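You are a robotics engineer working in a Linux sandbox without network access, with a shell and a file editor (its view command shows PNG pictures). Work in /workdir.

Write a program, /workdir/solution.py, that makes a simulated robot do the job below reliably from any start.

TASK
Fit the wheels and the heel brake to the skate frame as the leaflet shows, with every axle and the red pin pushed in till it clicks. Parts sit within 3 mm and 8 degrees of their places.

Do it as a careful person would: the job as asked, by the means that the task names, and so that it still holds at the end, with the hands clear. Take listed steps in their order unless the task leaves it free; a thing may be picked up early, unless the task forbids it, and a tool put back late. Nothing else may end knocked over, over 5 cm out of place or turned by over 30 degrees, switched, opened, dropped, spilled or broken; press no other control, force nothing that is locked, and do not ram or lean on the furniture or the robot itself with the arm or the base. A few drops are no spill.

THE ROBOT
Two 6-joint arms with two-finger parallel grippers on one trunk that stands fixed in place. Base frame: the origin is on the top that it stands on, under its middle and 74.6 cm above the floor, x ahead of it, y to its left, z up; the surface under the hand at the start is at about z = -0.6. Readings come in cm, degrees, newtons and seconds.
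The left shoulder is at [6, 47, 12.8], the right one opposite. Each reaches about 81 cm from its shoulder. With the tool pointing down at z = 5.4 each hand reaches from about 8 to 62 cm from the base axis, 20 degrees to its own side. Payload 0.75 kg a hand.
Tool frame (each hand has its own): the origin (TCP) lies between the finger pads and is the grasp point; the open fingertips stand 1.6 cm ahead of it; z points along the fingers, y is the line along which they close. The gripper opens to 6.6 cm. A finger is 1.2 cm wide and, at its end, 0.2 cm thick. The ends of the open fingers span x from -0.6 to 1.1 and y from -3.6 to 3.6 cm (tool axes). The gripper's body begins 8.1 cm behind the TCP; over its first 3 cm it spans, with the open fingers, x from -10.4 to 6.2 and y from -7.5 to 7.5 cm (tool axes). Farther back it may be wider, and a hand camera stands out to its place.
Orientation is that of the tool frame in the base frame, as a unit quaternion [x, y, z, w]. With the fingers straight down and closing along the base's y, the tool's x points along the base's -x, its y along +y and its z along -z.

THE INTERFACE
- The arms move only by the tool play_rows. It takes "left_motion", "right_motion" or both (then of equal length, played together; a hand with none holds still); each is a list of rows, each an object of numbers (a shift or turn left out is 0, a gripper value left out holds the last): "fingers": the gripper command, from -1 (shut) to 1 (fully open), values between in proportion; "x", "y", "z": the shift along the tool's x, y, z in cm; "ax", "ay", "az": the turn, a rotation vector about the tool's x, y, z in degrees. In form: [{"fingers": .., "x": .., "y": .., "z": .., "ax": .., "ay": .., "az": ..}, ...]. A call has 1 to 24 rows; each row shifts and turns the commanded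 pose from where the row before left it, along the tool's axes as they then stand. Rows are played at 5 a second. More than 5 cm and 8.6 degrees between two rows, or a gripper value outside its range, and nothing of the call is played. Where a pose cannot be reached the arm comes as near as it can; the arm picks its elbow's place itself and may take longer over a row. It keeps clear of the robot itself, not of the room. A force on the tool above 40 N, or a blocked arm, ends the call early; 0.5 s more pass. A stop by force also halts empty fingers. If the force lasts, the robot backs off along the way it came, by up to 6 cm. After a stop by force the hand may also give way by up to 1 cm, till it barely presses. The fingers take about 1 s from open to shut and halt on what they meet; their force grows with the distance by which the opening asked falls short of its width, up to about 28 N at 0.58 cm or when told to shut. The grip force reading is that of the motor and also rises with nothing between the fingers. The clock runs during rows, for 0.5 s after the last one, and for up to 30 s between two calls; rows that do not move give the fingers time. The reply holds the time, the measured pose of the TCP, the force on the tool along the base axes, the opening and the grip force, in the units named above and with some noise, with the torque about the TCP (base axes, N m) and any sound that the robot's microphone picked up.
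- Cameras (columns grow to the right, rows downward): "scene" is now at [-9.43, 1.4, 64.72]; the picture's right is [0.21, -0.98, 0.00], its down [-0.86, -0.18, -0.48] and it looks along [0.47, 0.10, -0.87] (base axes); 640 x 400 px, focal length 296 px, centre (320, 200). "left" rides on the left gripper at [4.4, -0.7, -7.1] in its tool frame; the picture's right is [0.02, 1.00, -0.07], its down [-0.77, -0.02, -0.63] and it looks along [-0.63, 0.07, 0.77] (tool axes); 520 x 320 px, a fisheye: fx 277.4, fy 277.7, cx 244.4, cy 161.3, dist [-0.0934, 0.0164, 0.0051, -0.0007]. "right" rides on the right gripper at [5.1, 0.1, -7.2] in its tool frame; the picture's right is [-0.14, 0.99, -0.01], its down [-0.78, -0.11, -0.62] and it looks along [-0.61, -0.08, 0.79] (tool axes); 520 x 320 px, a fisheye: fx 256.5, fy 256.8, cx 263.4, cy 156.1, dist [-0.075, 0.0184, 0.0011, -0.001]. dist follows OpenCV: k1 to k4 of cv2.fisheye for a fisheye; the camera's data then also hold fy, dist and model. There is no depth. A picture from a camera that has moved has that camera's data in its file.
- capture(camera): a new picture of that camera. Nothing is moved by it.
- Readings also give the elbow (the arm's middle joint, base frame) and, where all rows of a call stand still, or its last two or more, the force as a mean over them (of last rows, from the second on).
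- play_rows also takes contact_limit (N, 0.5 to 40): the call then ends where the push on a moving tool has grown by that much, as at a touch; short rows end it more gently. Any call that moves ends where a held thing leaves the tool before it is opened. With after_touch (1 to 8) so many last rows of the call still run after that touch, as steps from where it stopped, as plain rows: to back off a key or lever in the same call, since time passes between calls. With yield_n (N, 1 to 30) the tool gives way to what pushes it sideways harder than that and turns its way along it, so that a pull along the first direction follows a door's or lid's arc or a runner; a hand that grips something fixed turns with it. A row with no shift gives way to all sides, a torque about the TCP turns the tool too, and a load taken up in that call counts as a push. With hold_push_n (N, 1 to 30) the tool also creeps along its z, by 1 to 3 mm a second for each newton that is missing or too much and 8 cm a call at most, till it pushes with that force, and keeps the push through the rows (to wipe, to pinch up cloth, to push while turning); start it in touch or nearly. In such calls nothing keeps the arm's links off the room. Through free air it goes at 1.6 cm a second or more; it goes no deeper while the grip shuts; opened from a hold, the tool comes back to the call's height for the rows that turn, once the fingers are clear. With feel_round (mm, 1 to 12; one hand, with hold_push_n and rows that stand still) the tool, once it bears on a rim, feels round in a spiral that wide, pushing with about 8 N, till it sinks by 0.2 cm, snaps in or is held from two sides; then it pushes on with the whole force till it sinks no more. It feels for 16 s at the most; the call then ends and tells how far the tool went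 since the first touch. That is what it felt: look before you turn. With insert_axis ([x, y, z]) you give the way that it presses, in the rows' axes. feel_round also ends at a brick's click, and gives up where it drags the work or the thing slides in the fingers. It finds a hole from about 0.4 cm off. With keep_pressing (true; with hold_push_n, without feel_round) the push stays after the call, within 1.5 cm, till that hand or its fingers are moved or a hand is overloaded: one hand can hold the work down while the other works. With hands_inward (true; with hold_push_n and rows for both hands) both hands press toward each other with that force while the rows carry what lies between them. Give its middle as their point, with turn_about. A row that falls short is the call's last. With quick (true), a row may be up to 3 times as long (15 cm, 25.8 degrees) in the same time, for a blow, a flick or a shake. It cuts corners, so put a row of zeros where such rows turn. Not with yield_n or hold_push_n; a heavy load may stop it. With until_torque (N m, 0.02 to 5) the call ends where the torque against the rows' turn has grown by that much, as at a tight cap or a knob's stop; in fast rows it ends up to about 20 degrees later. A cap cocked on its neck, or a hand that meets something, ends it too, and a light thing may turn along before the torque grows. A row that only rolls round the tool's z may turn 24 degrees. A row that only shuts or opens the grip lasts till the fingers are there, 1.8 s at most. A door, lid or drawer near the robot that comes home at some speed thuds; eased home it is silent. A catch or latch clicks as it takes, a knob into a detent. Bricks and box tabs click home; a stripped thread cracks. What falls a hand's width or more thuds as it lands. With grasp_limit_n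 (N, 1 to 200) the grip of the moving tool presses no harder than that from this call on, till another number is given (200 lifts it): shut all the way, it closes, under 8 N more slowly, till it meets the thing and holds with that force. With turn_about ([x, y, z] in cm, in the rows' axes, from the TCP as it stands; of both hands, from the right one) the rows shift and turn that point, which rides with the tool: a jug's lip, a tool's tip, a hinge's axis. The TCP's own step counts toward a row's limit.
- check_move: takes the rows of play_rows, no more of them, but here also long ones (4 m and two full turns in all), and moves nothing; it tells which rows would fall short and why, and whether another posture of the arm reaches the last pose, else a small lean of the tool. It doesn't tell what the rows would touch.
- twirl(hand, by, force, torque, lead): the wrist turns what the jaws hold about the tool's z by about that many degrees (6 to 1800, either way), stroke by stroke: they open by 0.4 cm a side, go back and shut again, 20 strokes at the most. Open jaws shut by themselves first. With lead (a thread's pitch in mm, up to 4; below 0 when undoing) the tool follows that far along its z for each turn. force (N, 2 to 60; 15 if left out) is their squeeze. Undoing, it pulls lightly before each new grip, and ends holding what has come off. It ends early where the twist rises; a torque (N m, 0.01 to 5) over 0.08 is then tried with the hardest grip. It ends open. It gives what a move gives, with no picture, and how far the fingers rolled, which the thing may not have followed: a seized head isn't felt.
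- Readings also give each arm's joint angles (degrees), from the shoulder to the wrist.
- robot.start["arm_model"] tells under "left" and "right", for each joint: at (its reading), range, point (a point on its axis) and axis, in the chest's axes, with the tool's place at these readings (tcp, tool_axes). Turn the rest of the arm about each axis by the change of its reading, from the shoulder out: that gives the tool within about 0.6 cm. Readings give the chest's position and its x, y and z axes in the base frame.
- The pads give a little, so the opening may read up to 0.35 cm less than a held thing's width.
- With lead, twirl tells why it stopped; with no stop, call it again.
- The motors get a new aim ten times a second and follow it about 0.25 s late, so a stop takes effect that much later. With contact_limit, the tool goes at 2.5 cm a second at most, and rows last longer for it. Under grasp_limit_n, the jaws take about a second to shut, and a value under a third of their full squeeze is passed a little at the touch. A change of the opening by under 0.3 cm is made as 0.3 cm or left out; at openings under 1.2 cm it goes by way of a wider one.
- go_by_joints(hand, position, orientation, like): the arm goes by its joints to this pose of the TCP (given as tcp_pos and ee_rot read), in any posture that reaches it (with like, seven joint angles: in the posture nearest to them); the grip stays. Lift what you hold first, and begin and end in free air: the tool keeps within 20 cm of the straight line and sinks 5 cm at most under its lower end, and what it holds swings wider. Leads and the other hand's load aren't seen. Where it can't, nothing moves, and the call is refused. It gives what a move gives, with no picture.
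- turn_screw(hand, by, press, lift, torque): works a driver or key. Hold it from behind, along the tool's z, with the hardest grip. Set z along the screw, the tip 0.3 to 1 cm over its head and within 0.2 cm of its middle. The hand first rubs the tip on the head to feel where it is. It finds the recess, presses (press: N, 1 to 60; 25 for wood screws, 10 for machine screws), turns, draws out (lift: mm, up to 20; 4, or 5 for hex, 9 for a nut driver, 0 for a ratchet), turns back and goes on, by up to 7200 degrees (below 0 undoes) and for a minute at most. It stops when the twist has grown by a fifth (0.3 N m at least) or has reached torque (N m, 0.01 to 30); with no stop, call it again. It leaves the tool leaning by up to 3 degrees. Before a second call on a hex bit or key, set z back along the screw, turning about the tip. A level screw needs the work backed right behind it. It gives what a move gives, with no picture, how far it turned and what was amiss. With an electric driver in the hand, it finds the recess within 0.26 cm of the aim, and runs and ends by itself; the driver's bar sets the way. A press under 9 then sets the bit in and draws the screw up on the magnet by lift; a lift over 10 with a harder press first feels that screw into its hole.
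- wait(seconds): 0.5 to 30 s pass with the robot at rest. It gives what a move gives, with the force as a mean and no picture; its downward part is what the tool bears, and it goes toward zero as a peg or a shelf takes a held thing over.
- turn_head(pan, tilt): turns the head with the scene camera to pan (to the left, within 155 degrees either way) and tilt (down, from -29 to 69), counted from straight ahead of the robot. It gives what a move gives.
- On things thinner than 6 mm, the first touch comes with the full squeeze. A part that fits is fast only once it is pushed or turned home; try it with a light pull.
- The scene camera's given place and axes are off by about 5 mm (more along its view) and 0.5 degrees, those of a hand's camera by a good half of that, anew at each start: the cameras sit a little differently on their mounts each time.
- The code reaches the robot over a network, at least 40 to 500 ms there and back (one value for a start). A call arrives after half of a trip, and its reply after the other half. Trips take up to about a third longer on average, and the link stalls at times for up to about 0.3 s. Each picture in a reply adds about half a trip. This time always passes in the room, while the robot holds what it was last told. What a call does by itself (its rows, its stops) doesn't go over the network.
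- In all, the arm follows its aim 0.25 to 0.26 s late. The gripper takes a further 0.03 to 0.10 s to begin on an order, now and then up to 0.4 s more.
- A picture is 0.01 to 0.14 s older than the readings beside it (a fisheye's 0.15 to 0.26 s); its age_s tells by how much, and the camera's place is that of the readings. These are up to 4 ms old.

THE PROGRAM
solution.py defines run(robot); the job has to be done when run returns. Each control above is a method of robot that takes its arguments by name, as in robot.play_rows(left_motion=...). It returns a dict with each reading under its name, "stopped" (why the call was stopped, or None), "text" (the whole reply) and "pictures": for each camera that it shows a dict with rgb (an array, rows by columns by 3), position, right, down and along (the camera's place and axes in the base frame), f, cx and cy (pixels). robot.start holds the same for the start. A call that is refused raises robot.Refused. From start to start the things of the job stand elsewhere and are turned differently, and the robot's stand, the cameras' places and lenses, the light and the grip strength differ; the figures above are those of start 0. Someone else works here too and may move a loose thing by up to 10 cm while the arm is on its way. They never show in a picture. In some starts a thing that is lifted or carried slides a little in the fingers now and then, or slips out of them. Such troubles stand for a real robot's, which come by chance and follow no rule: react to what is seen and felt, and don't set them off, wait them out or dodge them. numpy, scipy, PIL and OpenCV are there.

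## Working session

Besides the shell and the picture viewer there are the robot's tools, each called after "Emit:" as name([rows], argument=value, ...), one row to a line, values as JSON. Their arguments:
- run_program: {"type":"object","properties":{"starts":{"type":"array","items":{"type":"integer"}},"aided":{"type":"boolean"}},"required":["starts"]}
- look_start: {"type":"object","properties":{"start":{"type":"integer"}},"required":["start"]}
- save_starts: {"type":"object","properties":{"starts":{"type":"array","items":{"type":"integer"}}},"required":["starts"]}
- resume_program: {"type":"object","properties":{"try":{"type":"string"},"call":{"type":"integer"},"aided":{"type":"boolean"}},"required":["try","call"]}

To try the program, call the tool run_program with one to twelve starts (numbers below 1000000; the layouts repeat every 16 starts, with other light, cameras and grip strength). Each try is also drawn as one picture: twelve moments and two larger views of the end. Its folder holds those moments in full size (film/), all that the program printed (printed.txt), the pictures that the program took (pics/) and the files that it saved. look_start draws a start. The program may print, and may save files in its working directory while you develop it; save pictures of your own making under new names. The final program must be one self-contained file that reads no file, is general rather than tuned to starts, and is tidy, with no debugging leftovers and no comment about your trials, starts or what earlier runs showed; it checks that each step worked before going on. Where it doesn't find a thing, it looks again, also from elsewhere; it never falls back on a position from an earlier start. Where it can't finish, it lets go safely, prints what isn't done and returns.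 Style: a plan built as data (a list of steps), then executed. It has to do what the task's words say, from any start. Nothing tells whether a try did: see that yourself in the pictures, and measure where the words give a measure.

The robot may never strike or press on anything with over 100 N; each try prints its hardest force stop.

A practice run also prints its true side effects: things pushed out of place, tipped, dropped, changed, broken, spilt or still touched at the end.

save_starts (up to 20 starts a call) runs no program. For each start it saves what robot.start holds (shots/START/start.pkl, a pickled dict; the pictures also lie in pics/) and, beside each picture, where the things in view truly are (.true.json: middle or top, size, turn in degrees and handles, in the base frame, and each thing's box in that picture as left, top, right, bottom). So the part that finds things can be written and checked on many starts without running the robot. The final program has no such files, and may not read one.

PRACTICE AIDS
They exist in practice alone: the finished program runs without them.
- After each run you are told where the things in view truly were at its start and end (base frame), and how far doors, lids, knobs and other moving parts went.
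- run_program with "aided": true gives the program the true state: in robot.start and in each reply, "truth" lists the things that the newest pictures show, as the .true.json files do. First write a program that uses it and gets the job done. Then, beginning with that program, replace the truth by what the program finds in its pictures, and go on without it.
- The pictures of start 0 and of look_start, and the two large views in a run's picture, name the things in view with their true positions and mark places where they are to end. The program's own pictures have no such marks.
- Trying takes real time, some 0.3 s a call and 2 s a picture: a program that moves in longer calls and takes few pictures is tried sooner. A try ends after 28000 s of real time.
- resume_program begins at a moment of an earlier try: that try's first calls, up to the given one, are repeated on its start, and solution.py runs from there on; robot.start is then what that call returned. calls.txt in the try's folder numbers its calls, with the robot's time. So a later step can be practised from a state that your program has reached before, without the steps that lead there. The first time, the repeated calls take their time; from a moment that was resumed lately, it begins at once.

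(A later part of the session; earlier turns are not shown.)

```bash
cd /workdir && cat src/e_things.py src/c_models.py
```

```text
# ---------------------------------------------------------------- what is known of each thing

DOWN = turn(180 * Y)
FINGERTIP = np.array([0.3, 0, 1.4])
HALF_TURNS = [SAME, turn(180 * Z)]
ROLLS = [turn(angle * X) for angle in range(0, 360, 10)]
ON_EACH_FACE = [turn(vector) for vector in (ORIGIN, 90 * X, 180 * Y, 90 * Y, -90 * Y, -90 * X)]


class Thing:
    """A shape and its pose on whatever bears it.

    Its postures are the ways it can lie on a table, the usual one first. Its nests are the places on
    other things that it may fall into. Its proof is the score from which a close sighting of it is believed.
    """

    postures = [SAME]
    lookalikes = [SAME]
    contents = ()
    viewed_from = 27
    proof = 1.3
    bearer = local = last_seen = None
    seen_close = fallen = False

    def __init__(self, name, shape):
        self.name, self.shape, self.nests = name, shape, []

    @property
    def pose(self):
        return self.bearer.pose @ self.local

    @property
    def middle(self):
        return carry(self.pose, self.shape.middle)

    @property
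    def found(self):
        return self.bearer is not None and (not isinstance(self.bearer, Thing) or self.bearer.found)

    def whole(self):
        """The shape to look for."""
        return self.shape

    def put(self, frame, bearer=None):
        self.bearer = bearer or self.bearer
        self.local = inv(self.bearer.pose) @ frame

    def lose(self):
        if self.found:
            self.last_seen, self.fallen = self.middle, isinstance(self, Part)
        self.bearer, self.seen_close = None, False

    def nest_poses(self):
        return [bearer.pose @ nest for bearer, nest in self.nests if bearer.found]

    def height(self, frame, level):
        return carry(frame, self.shape.corners)[:, 2].min() - level

    def lying(self, frame, level):
        """The pose, raised or lowered till the thing rests at that level."""
        return shift(-self.height(frame, level) * Z) @ frame

    @staticmethod
    def tilt(frame, posture):
        return angle_between(frame[2, :3], posture[2, :3])

    def lies_flat(self, level):
        return (min(self.tilt(self.pose, posture) for posture in self.postures) < 2.5
                and abs(self.height(self.pose, level)) < 0.6)

    def alike(self, frame):
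        """The poses that are easily taken for this one."""
        return [frame @ shift(self.shape.middle) @ other @ shift(-self.shape.middle) for other in self.lookalikes]

    def marked(self, view, frame):
        """What speaks for a pose in a picture, besides its edges and colours."""
        return 0

    def sights(self):
        """The lines of sight that tell most of how it lies."""
        return []


class Frame(Thing):
    lookalikes = HALF_TURNS


class Stand(Thing):
    """A thing with parts in its slots."""

    lookalikes = HALF_TURNS

    def __init__(self, name, shape, slots, parts):
        super().__init__(name, shape)
        self.parts = parts
        for index, part in enumerate(parts):
            part.nests = [(self, part.lying(slot, slot[2, 3])) for slot in slots]
            part.bearer, part.local = part.nests[index]

    @property
    def contents(self):
        return [part for part in self.parts if part.bearer is self]

    def whole(self):
        colours = np.bitwise_or.reduce([solid.colours for part in self.parts for solid in part.shape.solids])
        return self.shape + join(part.shape.at(part.local) for part in self.contents).painted(colours)

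    def places(self, part):
        return [self.pose @ nest for bearer, nest in part.nests if bearer is self]

    def sort(self, view):
        """Tells by their colours which part is in which slot."""
        shares = [[view.coloured(part.shape, place) for place in self.places(part)] for part in self.contents]
        for part, index in zip(self.contents, linear_sum_assignment(shares, maximize=True)[1]):
            part.put(self.places(part)[index])


class Grip:
    """The tool's pose on a part, the part's width there, and how much less this grip is liked."""

    spare = 1.6
    sink = None

    def __init__(self, point, yaw, pitch, width, cost=0, posture=SAME):
        self.pose = shift(point) @ posture @ turn(yaw * Z) @ turn(-pitch * Y) @ DOWN @ shift(-FINGERTIP)
        self.width, self.cost = width, cost


class BossGrip(Grip):
    """For a wheel that lies flat, too wide for the fingers: they rest on its bearing and pinch the boss."""

    spare = 0.9
    sink = X

    def __init__(self, yaw, pitch):
        super().__init__((-1.95, 0, 0.005 * -abs(pitch)), yaw, pitch, 1.2, 14 - 0.1 * abs(pitch))


class Part(Thing):
    """A thing to fit. It comes to its seat along its way: through free air, then through tight places.

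    Both are given as distances from the seat. Its twins are the turns that leave it the same.
    """

    way = -Z
    twins = [SAME]
    viewed_from = 20
    clicks = False

    @property
    def unit(self):
        """What to look for to find it: its stand, or itself."""
        return self.bearer if isinstance(self.bearer, Stand) else self

    def sights(self):
        return [side * self.pose[:3, 0] - 1.1 * Z for side in (-1, 1)]


class Wheel(Part):
    postures = [UPRIGHT, SAME]
    proof = 1.55
    twins = [roll @ half for roll in ROLLS for half in HALF_TURNS]
    grips = [Grip((0, 0, 2.2), 90, 0, 2.38)]
    grips += [BossGrip(yaw, side * pitch) for yaw, side in ((0, 1), (180, -1)) for pitch in (50, 62, 74)]
    free, tight = (6.0, 2.4), (1.2, 0)

    def __init__(self, name, colours, radius):
        super().__init__(name, wheel_shape(radius, colours))


class Pin(Part):
    postures = [turn(5 * Y)]
    way = X
    twins = ROLLS
    clicks = True
    presses = [roll @ Grip((-2.2, 0, -0.15), 0, pitch, 0).pose for roll in ROLLS for pitch in (30, 45)]

    def __init__(self, name, colours, head, shaft, length):
        super().__init__(name, pin_shape(head, shaft, length, colours))
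        self.grips = [Grip((-back, 0, -0.1), 0, pitch, 2 * head, cost) for back, pitch, cost in
                      ((0.8, -35, 4), (0.8, -18, 3.5), (1.2, 0, 3), (1.05, 12, 1.5), (1.0, 25, 0), (1.0, 35, 0.3), (1.0, 45, 1))]
        self.free, self.tight = (length + 2, length + 0.4), (length - 0.7, length - 1.6)

    def sights(self):
        return [side * np.cross(self.pose[:3, 0], Z) - 2 * Z for side in (-1, 1)]


class Holder(Part):
    postures = ON_EACH_FACE[:5]
    lookalikes = [SAME, turn(180 * Y)]
    grips = [Grip((0, 0.8, 2.1), yaw, pitch, 4.6, cost)
             for yaw, cost in ((90, 0), (-90, 4)) for pitch in range(0, 360, 10)]
    grips += [Grip((1.7 * side, 0.8, 1.84), yaw, pitch, 3.68, 0, turn(90 * side * Y))
              for side in (-1, 1) for yaw in (-90, 90) for pitch in (-45, -30, 30, 45)]
    free, tight = (5.6, 2.7), (1.7, 0.6, 0)


class Pad(Part):
    postures = ON_EACH_FACE
    twins = HALF_TURNS
    lookalikes = [face @ turn(yaw * Z) for face in ON_EACH_FACE for yaw in (0, 90)]
    grips = [Grip((0, 0, 2.9 if abs(pitch) < 70 else 1.6), yaw, pitch, 3.02 if yaw else 3.6, 2 * (pitch % 90 == 60))
             for yaw in (0, 90) for pitch in range(-150, 151, 15)]
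    free, tight = (4.0, 2.5), (1.5, 0)

    def marked(self, view, frame):
        """How well the bore stands out from the face round it."""
        facing = unit(carry(inv(frame), view.eye) - self.shape.middle)[0]
        mouth = PAD_BORE * (np.sign(facing), 1, 1)
        inner, outer = (view.sample(view.grey, view.project(carry(frame, mouth + radius * spokes(16)))) for radius in (0.2, 0.7))
        contrast = norm(inner - outer.mean()) / 4 / (outer.std() + 0.5)
        return 0.08 * np.clip(contrast - 1, 0, 3) * (abs(facing) > 0.015 * norm(view.eye - frame[:3, 3]))


def make_rack():
    wheels = [Wheel(*data) for data in [("white wheel", PALE, 3.6), ("orange wheel", ORANGE | GOLD | RED, 3.8)] * 2]
    return Stand("wheel rack", rack_shape(), RACK_SLOTS, wheels)


def make_rest():
    pins = [Pin("gold axle", GOLD | ORANGE, 0.78, 0.37, 4.12) for _ in range(3)]
    pins += [Pin("black axle", DARK, 0.78, 0.37, 4.84), Pin("red pin", RED | ORANGE, 0.67, 0.25, 4.84)]
    return Stand("axle rest", rest_shape(), REST_SLOTS, pins)

# ---------------------------------------------------------------- the things
# Each thing has x along the axles, y towards the skate's toe and z up.

AXLE_HEIGHT = 6.57
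AXLE_PLACES = (11.7, 3.9, -3.9, -11.7)
FRAME_SIDE = 1.95
HOLDER_SIDE = 2.3
HOLDER_REACH = 6.53
HOLDER_SEAT = shift(0, AXLE_PLACES[3] - HOLDER_REACH, 4.5)
POCKET_FLOOR = 1.56
POCKET_RIM = 3.68
PIN_HEIGHT = 2.72
HEAD_LENGTH = 1.58
PAD_BORE = np.array([1.51, 0, 1.14])


def frame_shape():
    xs, valley, top = (1.54, 1.94), AXLE_HEIGHT - 1.1, AXLE_HEIGHT + 1.1
    wall = plate(xs, [(14.47, 1.95), (14.47, valley), (-14.5, valley), (-15.2, 4.46), (-15.2, 1.95)])
    wall += join(plate(xs, [(y + 2.82, valley), (y + 1.22, top), (y - 1.22, top), (y - 2.82, valley)])
                 for y in AXLE_PLACES)
    channel = (wall + wall.at(MIRROR_X) + box((-1.54, 1.54), (14.47, -15.2), (1.95, 2.38))).welded()
    holes = join(hole(x, y, AXLE_HEIGHT, 0.44, facing) for y in AXLE_PLACES for x, facing in zip(xs, (-1, 1)))
    heel = box((-1.93, 1.93), (-15.2, -19.44), (1.98, 4.46))
    peg = cone(4.46, 0.4, 5.39, 0.4, (False, False)) + cone(5.39, 0.4, 5.71, 0.18, (False, True))
    board = box((-3.94, 3.94), (16.83, -20.83), (0, 1.26)).painted(WOOD)
    screws = join(hole(1.29, y, x, 0.42, 1).at(UPRIGHT) for x in (-2.98, 2.98) for y in (15.75, -19.76))
    metal = channel + holes + holes.at(MIRROR_X) + heel + peg.at(shift(0, -17.48, 0) @ UPRIGHT)
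    return board + screws + metal.painted(PALE)


def wheel_shape(radius, colours):
    angles = np.radians(np.arange(-90, 91, 7.5))
    profile = np.c_[1.19 * np.sin(angles), radius - 1.25 + 1.24 * np.cos(angles), np.sin(angles), np.cos(angles)]
    tyre = join(ring(x, r, normal, False) for x, r, *normal in profile)
    hub = ring(1.18, 2.15, (1, 0)) + ring(1.16, 1.1, (1, 0)) + ring(1.49, 0.39, (1, 0))
    boss = lathed([(x, 0.6) for x in (-1.5, 1.5)]) + lathed([(x, 1.1) for x in (-1.188, 1.188)])
    solids = lathed(profile[::4, :2] * (0.98, 1)).painted(colours) + lathed([(x, 2.15) for x in (-1.18, 1.18)])
    return solids + boss.painted(PALE | DARK) + tyre + hub + hub.at(MIRROR_X)


def pin_shape(head, shaft, length, colours):
    steel = cone(0, shaft, length - 0.35, shaft, (False, False)) + cone(length - 0.35, shaft, length, shaft / 2, (False, True))
    shape = cone(-HEAD_LENGTH, head, 0, head).painted(colours) + steel.painted(PALE | DARK)
    shape.gleams = True
    return shape


def holder_shape():
    outer, inner, walls = HOLDER_SIDE, 1.55, (POCKET_FLOOR, POCKET_RIM)
    side = box((inner, outer), (-2.25, 2.25), walls) + box((2.0, outer), (2.25, 7.62), (0.93, 3.05))
    end = box((-inner, inner), (1.86, 2.25), walls)
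    floor = box((-outer, outer), (-2.25, 2.25), (0, POCKET_FLOOR))
    holes = (hole(outer, HOLDER_REACH, 2.0, 0.48, 1) + hole(2.0, HOLDER_REACH, 2.0, 0.48, -1)
             + hole(outer, 0, PIN_HEIGHT, 0.33, 1) + hole(inner, 0, PIN_HEIGHT, 0.33, -1))
    body = (side + side.at(MIRROR_X) + end + end.at(MIRROR_Y) + floor).welded().painted(BLUE)
    return body + holes + holes.at(MIRROR_X) + hole(POCKET_FLOOR, 0.74, 0, 0.44, 1).at(UPRIGHT)


def pad_shape():
    bore = hole(*PAD_BORE, 0.38, 1)
    return box((-1.51, 1.51), (-1.8, 1.8), (0, 3.8)) + bore + bore.at(MIRROR_X)


REST_SLOTS = [shift(-1.0, y, 1.18) for y in (8, 4, 0, -4, -8)]
RACK_SLOTS = [shift(x, y, 0.56) for x in (-3.39, 3.39) for y in (-4.6, 4.6)]


def rest_shape():
    grooves = (-10.43, -8, -4, 0, 4, 8, 10.43)
    ridge = join(box((-0.39, 2.41), (a + 0.43, b - 0.43), (1.07, 2.02)) for a, b in zip(grooves, grooves[1:]))
    return (box((-3.5, 3.5), (-10, 10), (0, 1.07)) + ridge).painted(WOOD)


def rack_shape():
    slot = Shape(box((-1.26, 1.26), (-3.44, 3.44), (2.0, 2.5)).samples)
    return box((-5.6, 5.6), (-9, 9), (0, 2.5)).painted(WOOD) + join(slot.at(shift(place[:2, 3], 0)) for place in RACK_SLOTS)


def leaflet_shape():
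    corners = [(x + back, y, z) for x, z in ((0, 0.3), (15.0, 26.3)) for y in (-21, 21) for back in (0, 0.2)]
    return polyhedron(corners).painted(~(GREEN | DARK))


def finger_shape():
    """One finger in the tool frame, its inner face at y = 0; only its outline counts as edges."""
    tip = [(x, y, 1.68) for x in (0.79, -0.21) for y in (0.01, 0.19)]
    blade = polyhedron(tip + [(2.0, 0.59, -4), (-2.29, 0.59, -4), (1.91, 2.71, -4), (-2.29, 2.71, -4)])
    (_, _, z), (nx, ny, nz), _ = blade.samples.transpose(1, 2, 0)
    outline = (z > -3.5) & (((nx < -0.5) & (ny < -0.5)) | ((nx > 0.5) & (ny > 0.4)) | (nz > 0.6))
    knuckle = [(x, y, z) for y in (0.7, 3.2) for x, z in ((2.0, -3.7), (-2.29, -4), (2.0, -8), (-3.7, -8))]
    return Shape(blade.samples[outline], blade.solids + [Solid(knuckle)])


FINGER = finger_shape()


def fingers(gap):
    one = FINGER.at(shift(0, gap / 2, 0))
    return one + one.at(MIRROR_Y)
```

```bash
cd /workdir && cat src/f_arm.py src/g_calibration.py; cat dev/hook.py dev/build.sh dev/t.sh dev/s.sh dev/x_all.py
```

```text
# ---------------------------------------------------------------- the arms

class Trouble(Exception):
    """Something did not go as it should."""


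class Hopeless(Trouble):
    """Trying again would not help."""


class Link:
    """Passes calls on to the robot, and counts the clicks that it hears."""

    def __init__(self, robot):
        self.robot, self.start, self.clicks = robot, robot.start, 0

    def call(self, control, **arguments):
        try:
            reply = getattr(self.robot, control)(**arguments)
        except self.robot.Refused as refusal:
            raise Trouble(f"the robot refused: {refusal}") from refusal
        self.clicks += any(sound in reply["text"] for sound in ("snap", "click"))
        return reply

    def view(self, camera):
        return View(self.call("capture", camera=camera)["pictures"][camera])


class Chain:
    """An arm's links. Its angles: waist, upper arm's lean, elbow, forearm roll, wrist bend, wrist roll."""

    AXES = (Z, Y, Y, Z, Y, Z)
    LOWEST = np.array([-125, -50, 20, -140, 16, -168])
    HIGHEST = np.array([125, 78, 158, 140, 121, 168])

    def __init__(self, model, chest):
        corners = np.array([model["point"][1], model["point"][3], model["point"][5], model["tcp"]])
        self.shoulder = corners[0] + chest
        self.upper, self.fore, self.hand = norm(np.diff(corners, axis=0), axis=1)

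    def frames(self, angles):
        """The frame before each joint, and last the tool's."""
        frames = [shift(self.shoulder)]
        for axis, angle, length in zip(self.AXES, angles, (0, self.upper, self.fore, 0, 0, self.hand)):
            frames.append(frames[-1] @ turn(axis * angle) @ shift(Z * length))
        return frames

    def tool(self, angles):
        return self.frames(angles)[-1]

    def twists(self, angles):
        """The hand's twist for a degree of each joint."""
        return np.vstack([leeway(joint, 0, axis) for joint, axis in zip(self.frames(angles), self.AXES)])

    def levers(self, angles):
        """How far the tool point goes for a radian of each joint."""
        slide, spin = np.hsplit(np.degrees(self.twists(angles)), 2)
        return slide + np.cross(spin, self.tool(angles)[:3, 3])

    def angles(self, tool):
        """The angles for a tool pose; beyond its reach the arm points there, stretched."""
        wrist = carry(tool, -self.hand * Z) - self.shoulder
        elbow = np.arccos(np.clip((wrist @ wrist - self.upper ** 2 - self.fore ** 2) / (2 * self.upper * self.fore), -1, 1))
        lean = (np.arctan2(norm(wrist[:2]), wrist[2])
                - np.arctan2(self.fore * np.sin(elbow), self.upper + self.fore * np.cos(elbow)))
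        waist = heading(wrist)
        rest = (turn(Z * waist) @ turn(Y * np.degrees(lean + elbow))).T @ tool
        wrist_angles = (np.arctan2(rest[1, 2], rest[0, 2]), np.arccos(np.clip(rest[2, 2], -1, 1)),
                        np.arctan2(rest[2, 1], -rest[2, 0]))
        return np.r_[waist, np.degrees([lean, elbow, *wrist_angles])]

    def margin(self, angles):
        return np.minimum(angles - self.LOWEST, self.HIGHEST - angles).min()

    def standoff(self, angles, gap):
        """How far the hand is from the zone round the arm's own foot, which the robot won't enter."""
        hand = np.array([(0, side * y, z, radius) for side in (-1, 1)
                         for y, z, radius in ((gap / 2, 0, 3.6), (gap / 2, -4.6, 5.5), (1.9, -14, 10))])
        points = carry(self.tool(angles), hand[:, :3]) - self.shoulder
        beyond = np.maximum([norm(points[:, :2], axis=1) - 9, points[:, 2] + 5.5], 0)
        return (norm(beyond, axis=0) - hand[:, 3]).min()


class Arm:
    """Moves one arm, making up for the offsets, the friction and the softness of its joints."""

    SLACK = np.array([0.25, 0.4, 0.35, 0.22, 0.2, 0.22])
    STIFFNESS = np.array([120, 350, 330, 140, 250, 13])
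    CLOSE_ENOUGH = np.array([0.03, 0.03, 0.04, 0.35, 0.35, 0.35])
    WIDEST = 6.6
    LONGEST_LAG = 5.2

    def __init__(self, link, side):
        self.link, self.side = link, side
        self.chain = Chain(link.start["arm_model"][side], link.start["chest position"])
        self.home = np.array([12 if side == "left" else 2, -18, 102, 0, 96, 0])
        self.offsets, self.sag, self.push = np.zeros((3, 6))
        self.slack, self.mishaps = self.SLACK, []
        self.command = self.note(link.start)
        self.bracket = self.mount = inv(self.command) @ camera_pose(link.start["pictures"][side])

    @property
    def angles(self):
        return self.read + self.offsets

    @property
    def pose(self):
        return self.chain.tool(self.angles)

    @property
    def parked(self):
        return np.abs(self.angles - self.home).max() < 10

    @property
    def pressed(self):
        return norm(self.force) > 18

    def balls(self, angles, gap):
        """Middles and radii of balls that stand for the hand and the forearm."""
        frames = self.chain.frames(angles)
        hand = [(x, side * (gap / 2 + y), 1.68 - back, 0) for side in (-1, 1) for back in (0, 0.7, 1.5, 2.5, 4, 5.7)
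                for x in (-0.21 - 0.37 * back, 0.79 + 0.21 * back) for y in (0.1 * back, 0.19 + 0.44 * back)]
        hand += [(-0.5, y, -10, 2.7) for y in (-5.4, -2.7, 0, 2.7, 5.4)]
        hand = np.array(hand + [(0, 0, -14, 4), (-8, 0, -10.5, 2.8), (-5, 0, -13, 2.5), (*self.mount[:3, 3], 2)])
        forearm = np.linspace(frames[2][:3, 3], frames[3][:3, 3], 5)
        return np.vstack([carry(frames[-1], hand[:, :3]), forearm]), np.r_[hand[:, 3], [4] * 5]

    def strength(self, tool, way):
        """The hardest lasting push along a way that the joints' lag allows."""
        return self.LONGEST_LAG / np.abs(self.chain.levers(self.chain.angles(tool)) @ way / self.STIFFNESS).max()

    def note(self, reply):
        tool = pose(Rotation.from_quat(reply[self.side + "_ee_rot"]).as_matrix(), reply[self.side + "_tcp_pos"])
        self.read = self.chain.angles(tool)
        self.gap, self.force = reply[self.side + "_finger_gap"], np.array(reply[self.side + "_force"])
        return tool

    def look(self):
        view = self.link.view(self.side)
        self.read = self.chain.angles(view.pose @ inv(self.bracket))
        view.arm, view.pose = self, self.pose @ self.mount
        return view

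    def play(self, rows, **options):
        reply = self.link.call("play_rows", **{self.side + "_motion": rows}, **options)
        tool = self.note(reply)
        if reply["stopped"] or "as far as" in reply["text"] or "now the measured" in reply["text"]:
            self.command, self.push = tool, np.zeros(6)
            raise self.mishap(reply["stopped"] or f"the {self.side} arm fell short")

    def mishap(self, what):
        """A trouble that makes the present posture less liked."""
        self.mishaps.append(self.angles)
        return Trouble(what.split(" (the readings")[0])

    def order(self, postures, **options):
        """Plays one row for each set of joint angles."""
        command, rows = self.command, []
        for angles in postures:
            step = difference(inv(command) @ self.chain.tool(angles), SAME).round(2)
            command = command @ moved(SAME, step)
            rows.append(dict(zip(("x", "y", "z", "ax", "ay", "az"), step.tolist())))
        self.play(rows, **options)
        self.command = command

    def send(self, path):
        """Commands a series of joint angles, and gives the arm time to come to rest."""
        postures = []
        for before, after in zip([self.chain.angles(self.command), *path], path):
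            step = difference(self.chain.tool(after), self.chain.tool(before))
            pieces = int(max(norm(step[:3]) / 4.4, norm(step[3:]) / 7.8)) + 1
            postures.extend(np.linspace(before, after, pieces + 1)[1:])
        postures += [path[-1]] * 2
        for first in range(0, len(postures), 24):
            self.order(postures[first:first + 24])

    def surge(self, force):
        """Adds a force to the push for a moment."""
        steady = self.chain.angles(self.command)
        peak = steady + self.chain.levers(self.angles) @ force / self.STIFFNESS
        self.order([peak] * 2 + [steady] * 3, quick=True)

    def follow(self, path, force=None):
        """Leads each joint by what its friction takes, and by what a push with that force takes.

        With no force given the hand is in free air, and where it comes to rest tells the joints' sag and slack.
        """
        push = np.zeros(6) if force is None else self.chain.levers(path[-1]) @ force / self.STIFFNESS
        pushes = np.linspace(self.push, push, int(np.abs(push - self.push).max() / 0.8) + 2)[1:]
        path = [*path] + [path[-1]] * (len(pushes) - len(path))
        lead = np.clip(self.chain.angles(self.command) - self.push - self.read - self.sag, -self.slack, self.slack)
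        way, orders = np.zeros(6), []
        for row, (before, after) in enumerate(zip([self.angles, *path], path)):
            way = np.where(np.abs(after - before) > 1e-6, np.sign(after - before), way)
            lead = np.where(way, way * self.slack, 0.7 * lead)
            orders.append(after - self.offsets + self.sag + lead + pushes[min(row, len(pushes) - 1)])
        self.push = push
        far = np.abs(path[-1] - self.angles).max() > 5
        self.send(orders)
        if force is None and not self.pressed:
            miss = np.clip(path[-1] - self.angles, -0.8, 0.8) * np.abs(way)
            self.sag = self.sag + (0.75 if far else 0.5) * miss
            self.slack = np.clip(self.slack + (0.05 if far else 0.2) * miss * way, 0.4 * self.SLACK, 2.5 * self.SLACK)

    def paced(self, corners, speed):
        """Joint angles row by row along a path, easing in and out."""
        corners = np.array(corners)
        marks = np.r_[0, np.cumsum(self.lengths(corners) + 1e-9)]
        strides = np.array([0.1])
        while strides.sum() < marks[-1]:
            rows = np.arange(len(strides) + 1)
            strides = np.minimum(np.minimum(0.8 * (rows + 1), 0.1 * (rows[::-1] + 1) ** 2), speed)
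        places = np.cumsum(strides) * marks[-1] / strides.sum()
        return np.transpose([np.interp(places, marks, joint) for joint in corners.T])

    def lengths(self, path):
        """How long each piece of a path is, turns counted in."""
        tools = [self.chain.tool(angles) for angles in path]
        steps = np.array([difference(after, before) for before, after in zip(tools, tools[1:])])
        return np.max([norm(steps[:, :3], axis=1), 0.55 * norm(steps[:, 3:], axis=1),
                       0.4 * np.abs(np.diff(path, axis=0)).max(axis=1)], axis=0)

    def line(self, goal):
        """The joint angles along a straight way; joints that are as good as there stay put."""
        tool = self.pose
        step = difference(goal, tool)
        parts = np.linspace(0, 1, int(norm(step[:3])) + 2)
        path = np.array([self.chain.angles(moved(tool, part * step)) for part in parts])
        if min(map(self.chain.margin, path)) < min(-3, self.chain.margin(path[0]) - 0.5):
            raise Trouble(f"the {self.side} arm doesn't reach that far")
        if norm(step[:3]) > 0.6:
            return path
        change, levers = path[-1] - path[0], self.chain.levers(path[-1])
        spared = change[3:] * (np.abs(change) < self.CLOSE_ENOUGH)[3:]
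        change += np.r_[np.linalg.solve(levers[:3].T, spared @ levers[3:]), -spared]
        return [path[0], path[0] + change * (np.abs(change) >= self.CLOSE_ENOUGH)]

    def slide(self, goal, speed=1.2, force=None):
        self.follow(self.paced(self.line(goal), speed), force)

    def settle(self, goal, within, loose=ORIGIN):
        """Goes to a pose in free air and corrects till it is there; a miss along `loose` counts less."""
        for attempt in range(7):
            miss, askew = np.split(difference(goal, self.pose), 2)
            if max(norm(miss - 0.6 * (miss @ loose) * loose), norm(askew) / 10) < within + 0.008 * attempt:
                return
            self.slide(goal)
            if self.pressed:
                return

    def bear_on(self, start, way):
        """Goes on from a pose by small steps till the tool rests on something."""
        for depth in (0.25, 0.4, 0.55, 0.75, 1.0):
            goal = shift(depth * way) @ start
            self.slide(goal, 0.2, ORIGIN)
            if difference(goal, self.pose)[:3] @ way > 0.4 or self.force @ way < -8:
                return

    def set_gap(self, gap):
        self.play([{"fingers": float(np.interp(gap, (0, self.WIDEST), (-1, 1)))}, {}, {}])

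    def open(self):
        if self.gap < self.WIDEST - 0.3:
            self.set_gap(self.WIDEST)


class Calibration:
    """A Kalman filter over what the readings leave out, fed by the hand cameras' pictures.

    For each arm: steady offsets of its joints, offsets that wander with its posture, and how its
    camera sits. Last: the shift and the yaw of the skate frame from where it was first seen.
    """

    STEADY = np.array([1.2, 0.6, 0.6, 2.5, 2.0, 3.2])
    WANDER = np.array([0.06, 0.06, 0.08, 0.15, 0.15, 0.15])
    CAMERA = np.array([0.3, 0.3, 0.35, 0.35, 0.35, 0.35])
    FRAME = np.array([1.0, 1.0, 0.5, 0.6])

    def __init__(self, arms, frame):
        self.blocks = dict(zip(arms, np.arange(36).reshape(2, 3, 6)))
        self.postures = {arm: arm.read for arm in arms}
        self.first = self.pose = frame
        self.state = np.zeros(40)
        self.spread = np.diag(np.hstack([self.STEADY, self.WANDER, self.CAMERA] * 2 + [self.FRAME]) ** 2)

    def see_fingers(self, arm, view):
        slopes = np.zeros((40, 6))
        slopes[self.blocks[arm][2]] = -leeway(view.pose, 1, 1)
        return self.update(arm, view, fingers(arm.gap), arm.pose, slopes, Shape(), 0.55)

    def see_frame(self, arm, view, shape, screen):
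        steady, wander, camera = self.blocks[arm]
        kept = 0.97 * np.exp(-norm(arm.read - self.postures[arm]) / 40)
        self.postures[arm] = arm.read
        self.state[wander] *= kept
        self.spread[wander] *= kept
        self.spread[:, wander] *= kept
        self.spread[wander, wander] += (1 - kept ** 2) * self.WANDER ** 2
        self.apply(arm, view)
        slopes = np.zeros((40, 6))
        slopes[steady] = slopes[wander] = -arm.chain.twists(arm.angles)
        slopes[camera] = -leeway(view.pose, 1, 1)
        slopes[-4:] = leeway(self.pose, 1, Z)
        return self.update(arm, view, shape, self.pose, slopes, screen, 0.45)

    def update(self, arm, view, shape, guess, slopes, screen, least):
        """Fits the shape with the leeway that the state's spread gives it; tells whether it was seen."""
        root = np.linalg.cholesky(self.spread)
        mixes, sizes, twists = np.linalg.svd(np.vstack([root.T @ slopes, leeway(arm.pose, 0.02, 0.12)]), False)
        fit = view.fit(shape, guess, sizes[:, None] * twists, screen)
        if fit.share < least or fit.seen < 40:
            return False
        gain = root @ mixes[:40]
        self.state += gain @ fit.mix
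        self.spread += np.diag(0.05 * gain @ fit.mix) ** 2 - gain @ (np.eye(6) - fit.spread) @ gain.T
        self.apply(arm, view)
        return True

    def apply(self, looking, view):
        for arm, block in self.blocks.items():
            steady, wander, camera = self.state[block]
            arm.offsets, arm.mount = steady + wander, arm.bracket @ moved(SAME, camera)
        self.pose = moved(self.first, np.r_[self.state[-4:-1], self.state[-1] * Z])
        view.pose = looking.pose @ looking.mount




# ======== dev only: tracing
import pickle as _pk, time as _tm, sys as _sys, os as _os, traceback as _tb
np.set_printoptions(precision=2,suppress=True,linewidth=200)
_S=dict(n=0,truth=[],bench=None,t=0,depth=0,pic=0,F={},step=-1,fitter=None); _FITS=[]; _SIGHT=[]; _OUT=open('trace.txt','w')
_START=int(_os.getcwd().split('start')[-1].split('_')[0]) if 'start' in _os.getcwd() else 0
_DROPS={}; _RND=np.random.default_rng(_START)
def _f(v): return ' '.join('%.2f'%x for x in np.ravel(v))
def _tr(*a): print('%4d'%_S['n'],' '*_S['depth'],*a,file=_OUT,flush=True)
def _plain(sh): return sh.samples,[(s.corners,s.planes,s.colours) for s in sh.solids]
class _Robot:
    def __init__(s,r): s._r=r; s.start=r.start; s.Refused=r.Refused
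    def __getattr__(s,name):
        def call(**kw):
            try: r=getattr(s._r,name)(**kw)
            except Exception as e: _tr('REFUSED',name,e); raise
            _S['n']+=1; _S['t']=r.get('time_s',_S['t'])
            if name=='capture': _S['truth']=r.get('truth',[]); _S['pic']+=1
            if 'left_force' in r: _S['F']={h:r.get(h+'_mean force',r[h+'_force']) for h in('left','right')}; _S['G']={h:r[h+'_gripper_force'] for h in('left','right')}
            odd=[l for l in r['text'].split('\n') if not l.startswith(('time_s','left_','right_','chest','head pan','left joints','right joints','truth','stops so far'))]
            if odd and (name!='capture' or 'heard' in r['text']) and odd!=['every row is in reach']: _tr('  !!',' | '.join(odd)[:400])
            return r
        return call
def _true(part,frame=None):
    frame=part.pose if frame is None else frame; c=carry(frame,part.shape.middle)
    T=[t for t in _S['truth'] if t['name']==part.name]
    if not T or not _S['bench'].frame.found: return ''
    t=min(T,key=lambda t:norm(c-t['centre'])); F=_S['bench'].frame.pose
    return 'est-true %s yaw %.1f tilt %s/%.0f'%(_f((c-t['centre'])@F[:3,:3]),(heading(frame[:,0])-t['yaw'])%180-90,t['tilt'],angle_between(frame[:3,0],Z))
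def _wrap(cls,name,after=None,before=None):
    f=getattr(cls,name,None)
    if f is None: return
    bound=hasattr(f,'__func__'); f=f.__func__ if bound else f
    def g(s,*a,**k):
        if before: _tr(name,before(s,*a,**k))
        _S['depth']+=1
        try: r=f(s,*a,**k)
        except Trouble as e:
            if not hasattr(e,'told'): e.told=1; _tr('TROUBLE',str(e)[:150])
            raise
        finally: _S['depth']-=1
        if after:
            t=after(s,r,*a,**k)
            if t: _tr(name+':',t)
        return r
    setattr(cls,name,classmethod(g) if bound else g)
_fit=View.fit
def _fit2(s,shape,guess,twists,screen=Shape(),**k):
    r=_fit(s,shape,guess,twists,screen,**k); who=_sys._getframe(1).f_code.co_name
    if who!='sighting':
        _FITS.append(dict(pic=_S['pic'],who=who,cam=s.pose,shape=_plain(shape),guess=guess,twists=twists,screen=_plain(screen.bulk()),pose=r.pose,share=r.share))
        _tr('fit#%d'%(len(_FITS)-1),who,'share %.2f seen %d mix %.1f'%(r.share,r.seen,norm(r.mix) if r.mix is not None else -1),'col %.2f'%s.coloured(shape,r.pose,screen) if who=='refit' else '')
    return r
View.fit=_fit2
def _state(h):
    s=_S['fitter']; d=difference(inv(s.seat())@h.part.pose,SAME); e=difference(h.part.local@h.place@shift(FINGERTIP),shift(FINGERTIP))
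    return 'at %s | hand %s gap %.2f %s'%(_f(d),_f(e),h.arm.gap,_true(h.part))
def _sight(s,r,t,v,*a):
    _FITS.append(dict(pic=_S['pic'],who='sight '+t.name,cam=v.pose,shape=_plain(t.whole()),screen=_plain(s.screen(t).bulk()),pose=r[0][1] if r else SAME,share=r[0][0] if r else 0,truth=_S['truth'],fallen=t.fallen,index=s.things.index(t),
        world=[(x.pose if x.found else None,s.things.index(x.bearer) if x.bearer in s.things else -1) for x in s.things],arms=[(a.angles,a.gap,a.mount) for a in s.arms]))
    return '#%d %s %s %s'%(len(_FITS)-1,t.name,_f([x[0] for x in r[:4]]),r and 'at %s up %s %s'%(_f(r[0][1][:3,3]),_f(r[0][1][2,:3]),_true(t,r[0][1])))
_wrap(Arm,'slide',lambda s,r,goal,speed=1,force=None:None if force is None else 'miss %s force %.0f read %s'%(_f(difference(s.pose,goal)[:3]@_S['bench'].frame.pose[:3,:3]),norm(force),s and _S['F'][s.side]))
_wrap(Arm,'surge',lambda s,r,f:'+%.0f read %s'%(norm(f),_S['F'][s.side]))
_wrap(Arm,'settle',lambda s,r,goal,*a:'miss %s'%_f(difference(s.pose,goal)))
_wrap(Arm,'set_gap',lambda s,r,g,**k:'%.2f -> %.2f (%.0f N)'%(g,s.gap,_S['G'][s.side]) if g==0 else None)
_wrap(Bench,'travel',lambda s,r,arm,goal,*a:'%s q %s at %s'%(arm.side,arm.angles.round().astype(int),arm.pose[:3,3].round(1)))
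_wrap(Bench,'sightings',_sight)
_wrap(Bench,'locate',lambda s,r,t,v,*a:'%s %s %s'%(t.name,_f(t.pose[:3,3]),_true(t)))
_wrap(Bench,'calibrate',lambda s,r,a:'%s %s frame %s'%(a.side,_f(s.calibration.state[s.calibration.blocks[a][::2]]),_f(s.frame.pose[:3,3])))
_wrap(Hold,'handiest',lambda c,s,*a,**k:'%s %s tilt pick %.0f place %.0f width %.1f to %s up %s'%(s.arm.side,s.part.pose[:3,3].round(1),angle_between((s.part.pose@s.pick)[:3,2],-Z),angle_between((s.target@s.place)[:3,2],-Z),s.grip.width,s.target[:3,3].round(1),s.target[2,:3].round(1)) if s else 'none')
_wrap(Hold,'check',lambda s,r,*a,**k:_state(s))
for _c,_n in [(Fitter,n) for n in ('advance','feel_round','press_home','back_off','give_up','hand_over')]+[(Hold,n) for n in ('grasp','let_go','set_down','draw_out','put_back')]+[(Bench,'seek')]: _wrap(_c,_n,None,lambda s,*a,**k:str([x for x in a if np.isscalar(x)]))
_wrap(Fitter,'push',lambda s,r,arm,home,*a:'left %.2f strength %.0f'%(difference(home,arm.pose)[:3]@s.way,arm.strength(home,s.way)))
_wrap(Fitter,'inspect',lambda s,r,*a,**k:'at %s %s'%(_f(difference(inv(s.seat())@s.part.pose,SAME)),_true(s.part)))
def _begin(s):
    _S['fitter']=s; _S['step']+=1; return '======== %s t=%.0f cpu=%.0f'%(s.step,_S['t'],_tm.process_time())
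_wrap(Fitter,'carry_out',None,_begin)
_follow=Arm.follow
def _follow2(s,path,force=None):
    """practice drops: opens the fingers somewhere along a carry"""
    if _DROPS.get(_S['step'],0)>0 and _S['bench'].load(s) and _sys._getframe(1).f_code.co_name=='travel' and len(path)>6:
        _DROPS[_S['step']]-=1; k=int(_RND.uniform(0.05,0.8)*min(len(path),22)); play=s.play
        def dropping(rows,**o):
            del s.play; rows=rows[:k+5]; rows[k]=dict(rows[k],fingers=1); _tr('FORCED DROP row',k,'of',len(path))
            c=s.command
            for r in rows: c=c@moved(SAME,np.array([r[x] for x in ('x','y','z','ax','ay','az')]))
            play(rows); s.command=c; s.set_gap(0); raise Trouble('forced drop')
        s.play=dropping
    _follow(s,path,force)
Arm.follow=_follow2
_init=Bench.__init__
def _init2(s,r): _S['bench']=s; _init(s,r)
Bench.__init__=_init2
_run=run
def run(robot):
    try: _run(_Robot(robot))
    except Exception: _tr(_tb.format_exc()); raise
    finally:
        _pk.dump(_FITS,open('fits.pkl','wb')); _tr('END t=%.0f cpu=%.0f'%(_S['t'],_tm.process_time()))
#!/bin/sh
# build.sh [final]: joins src/*.py into solution.py (with the tracing hook unless final)
cd /workdir; if [ "$1" = final ]; then cat src/*.py > solution.py; else cat src/*.py dev/hook.py $1 > solution.py; fi; python -m py_compile solution.py
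#!/bin/sh
# t.sh RUN from to [exclude-regex] : trace lines by call number
awk -v a=$2 -v b=$3 '$1>=a && $1<=b' /workdir/runs/$1/trace.txt | grep -Ev "${4:-fit#|settle|back_off|seek |grasp |advance|let_go}" | sed 's/  */ /g; s/est-true/E/; s/read \[/[/' | cut -c1-${5:-165}
#!/bin/sh
# s.sh RUN 'step text' from to [exclude] : trace lines relative to a step's first call
n=$(grep "==== $2" /workdir/runs/$1/trace.txt | head -1 | awk '{print $1}'); /workdir/dev/t.sh $1 $((n+$3)) $((n+$4)) "$5"
_DROPS.update({k:1 for k in (_START%4,4+_START%3,7,8,9,10)})
```

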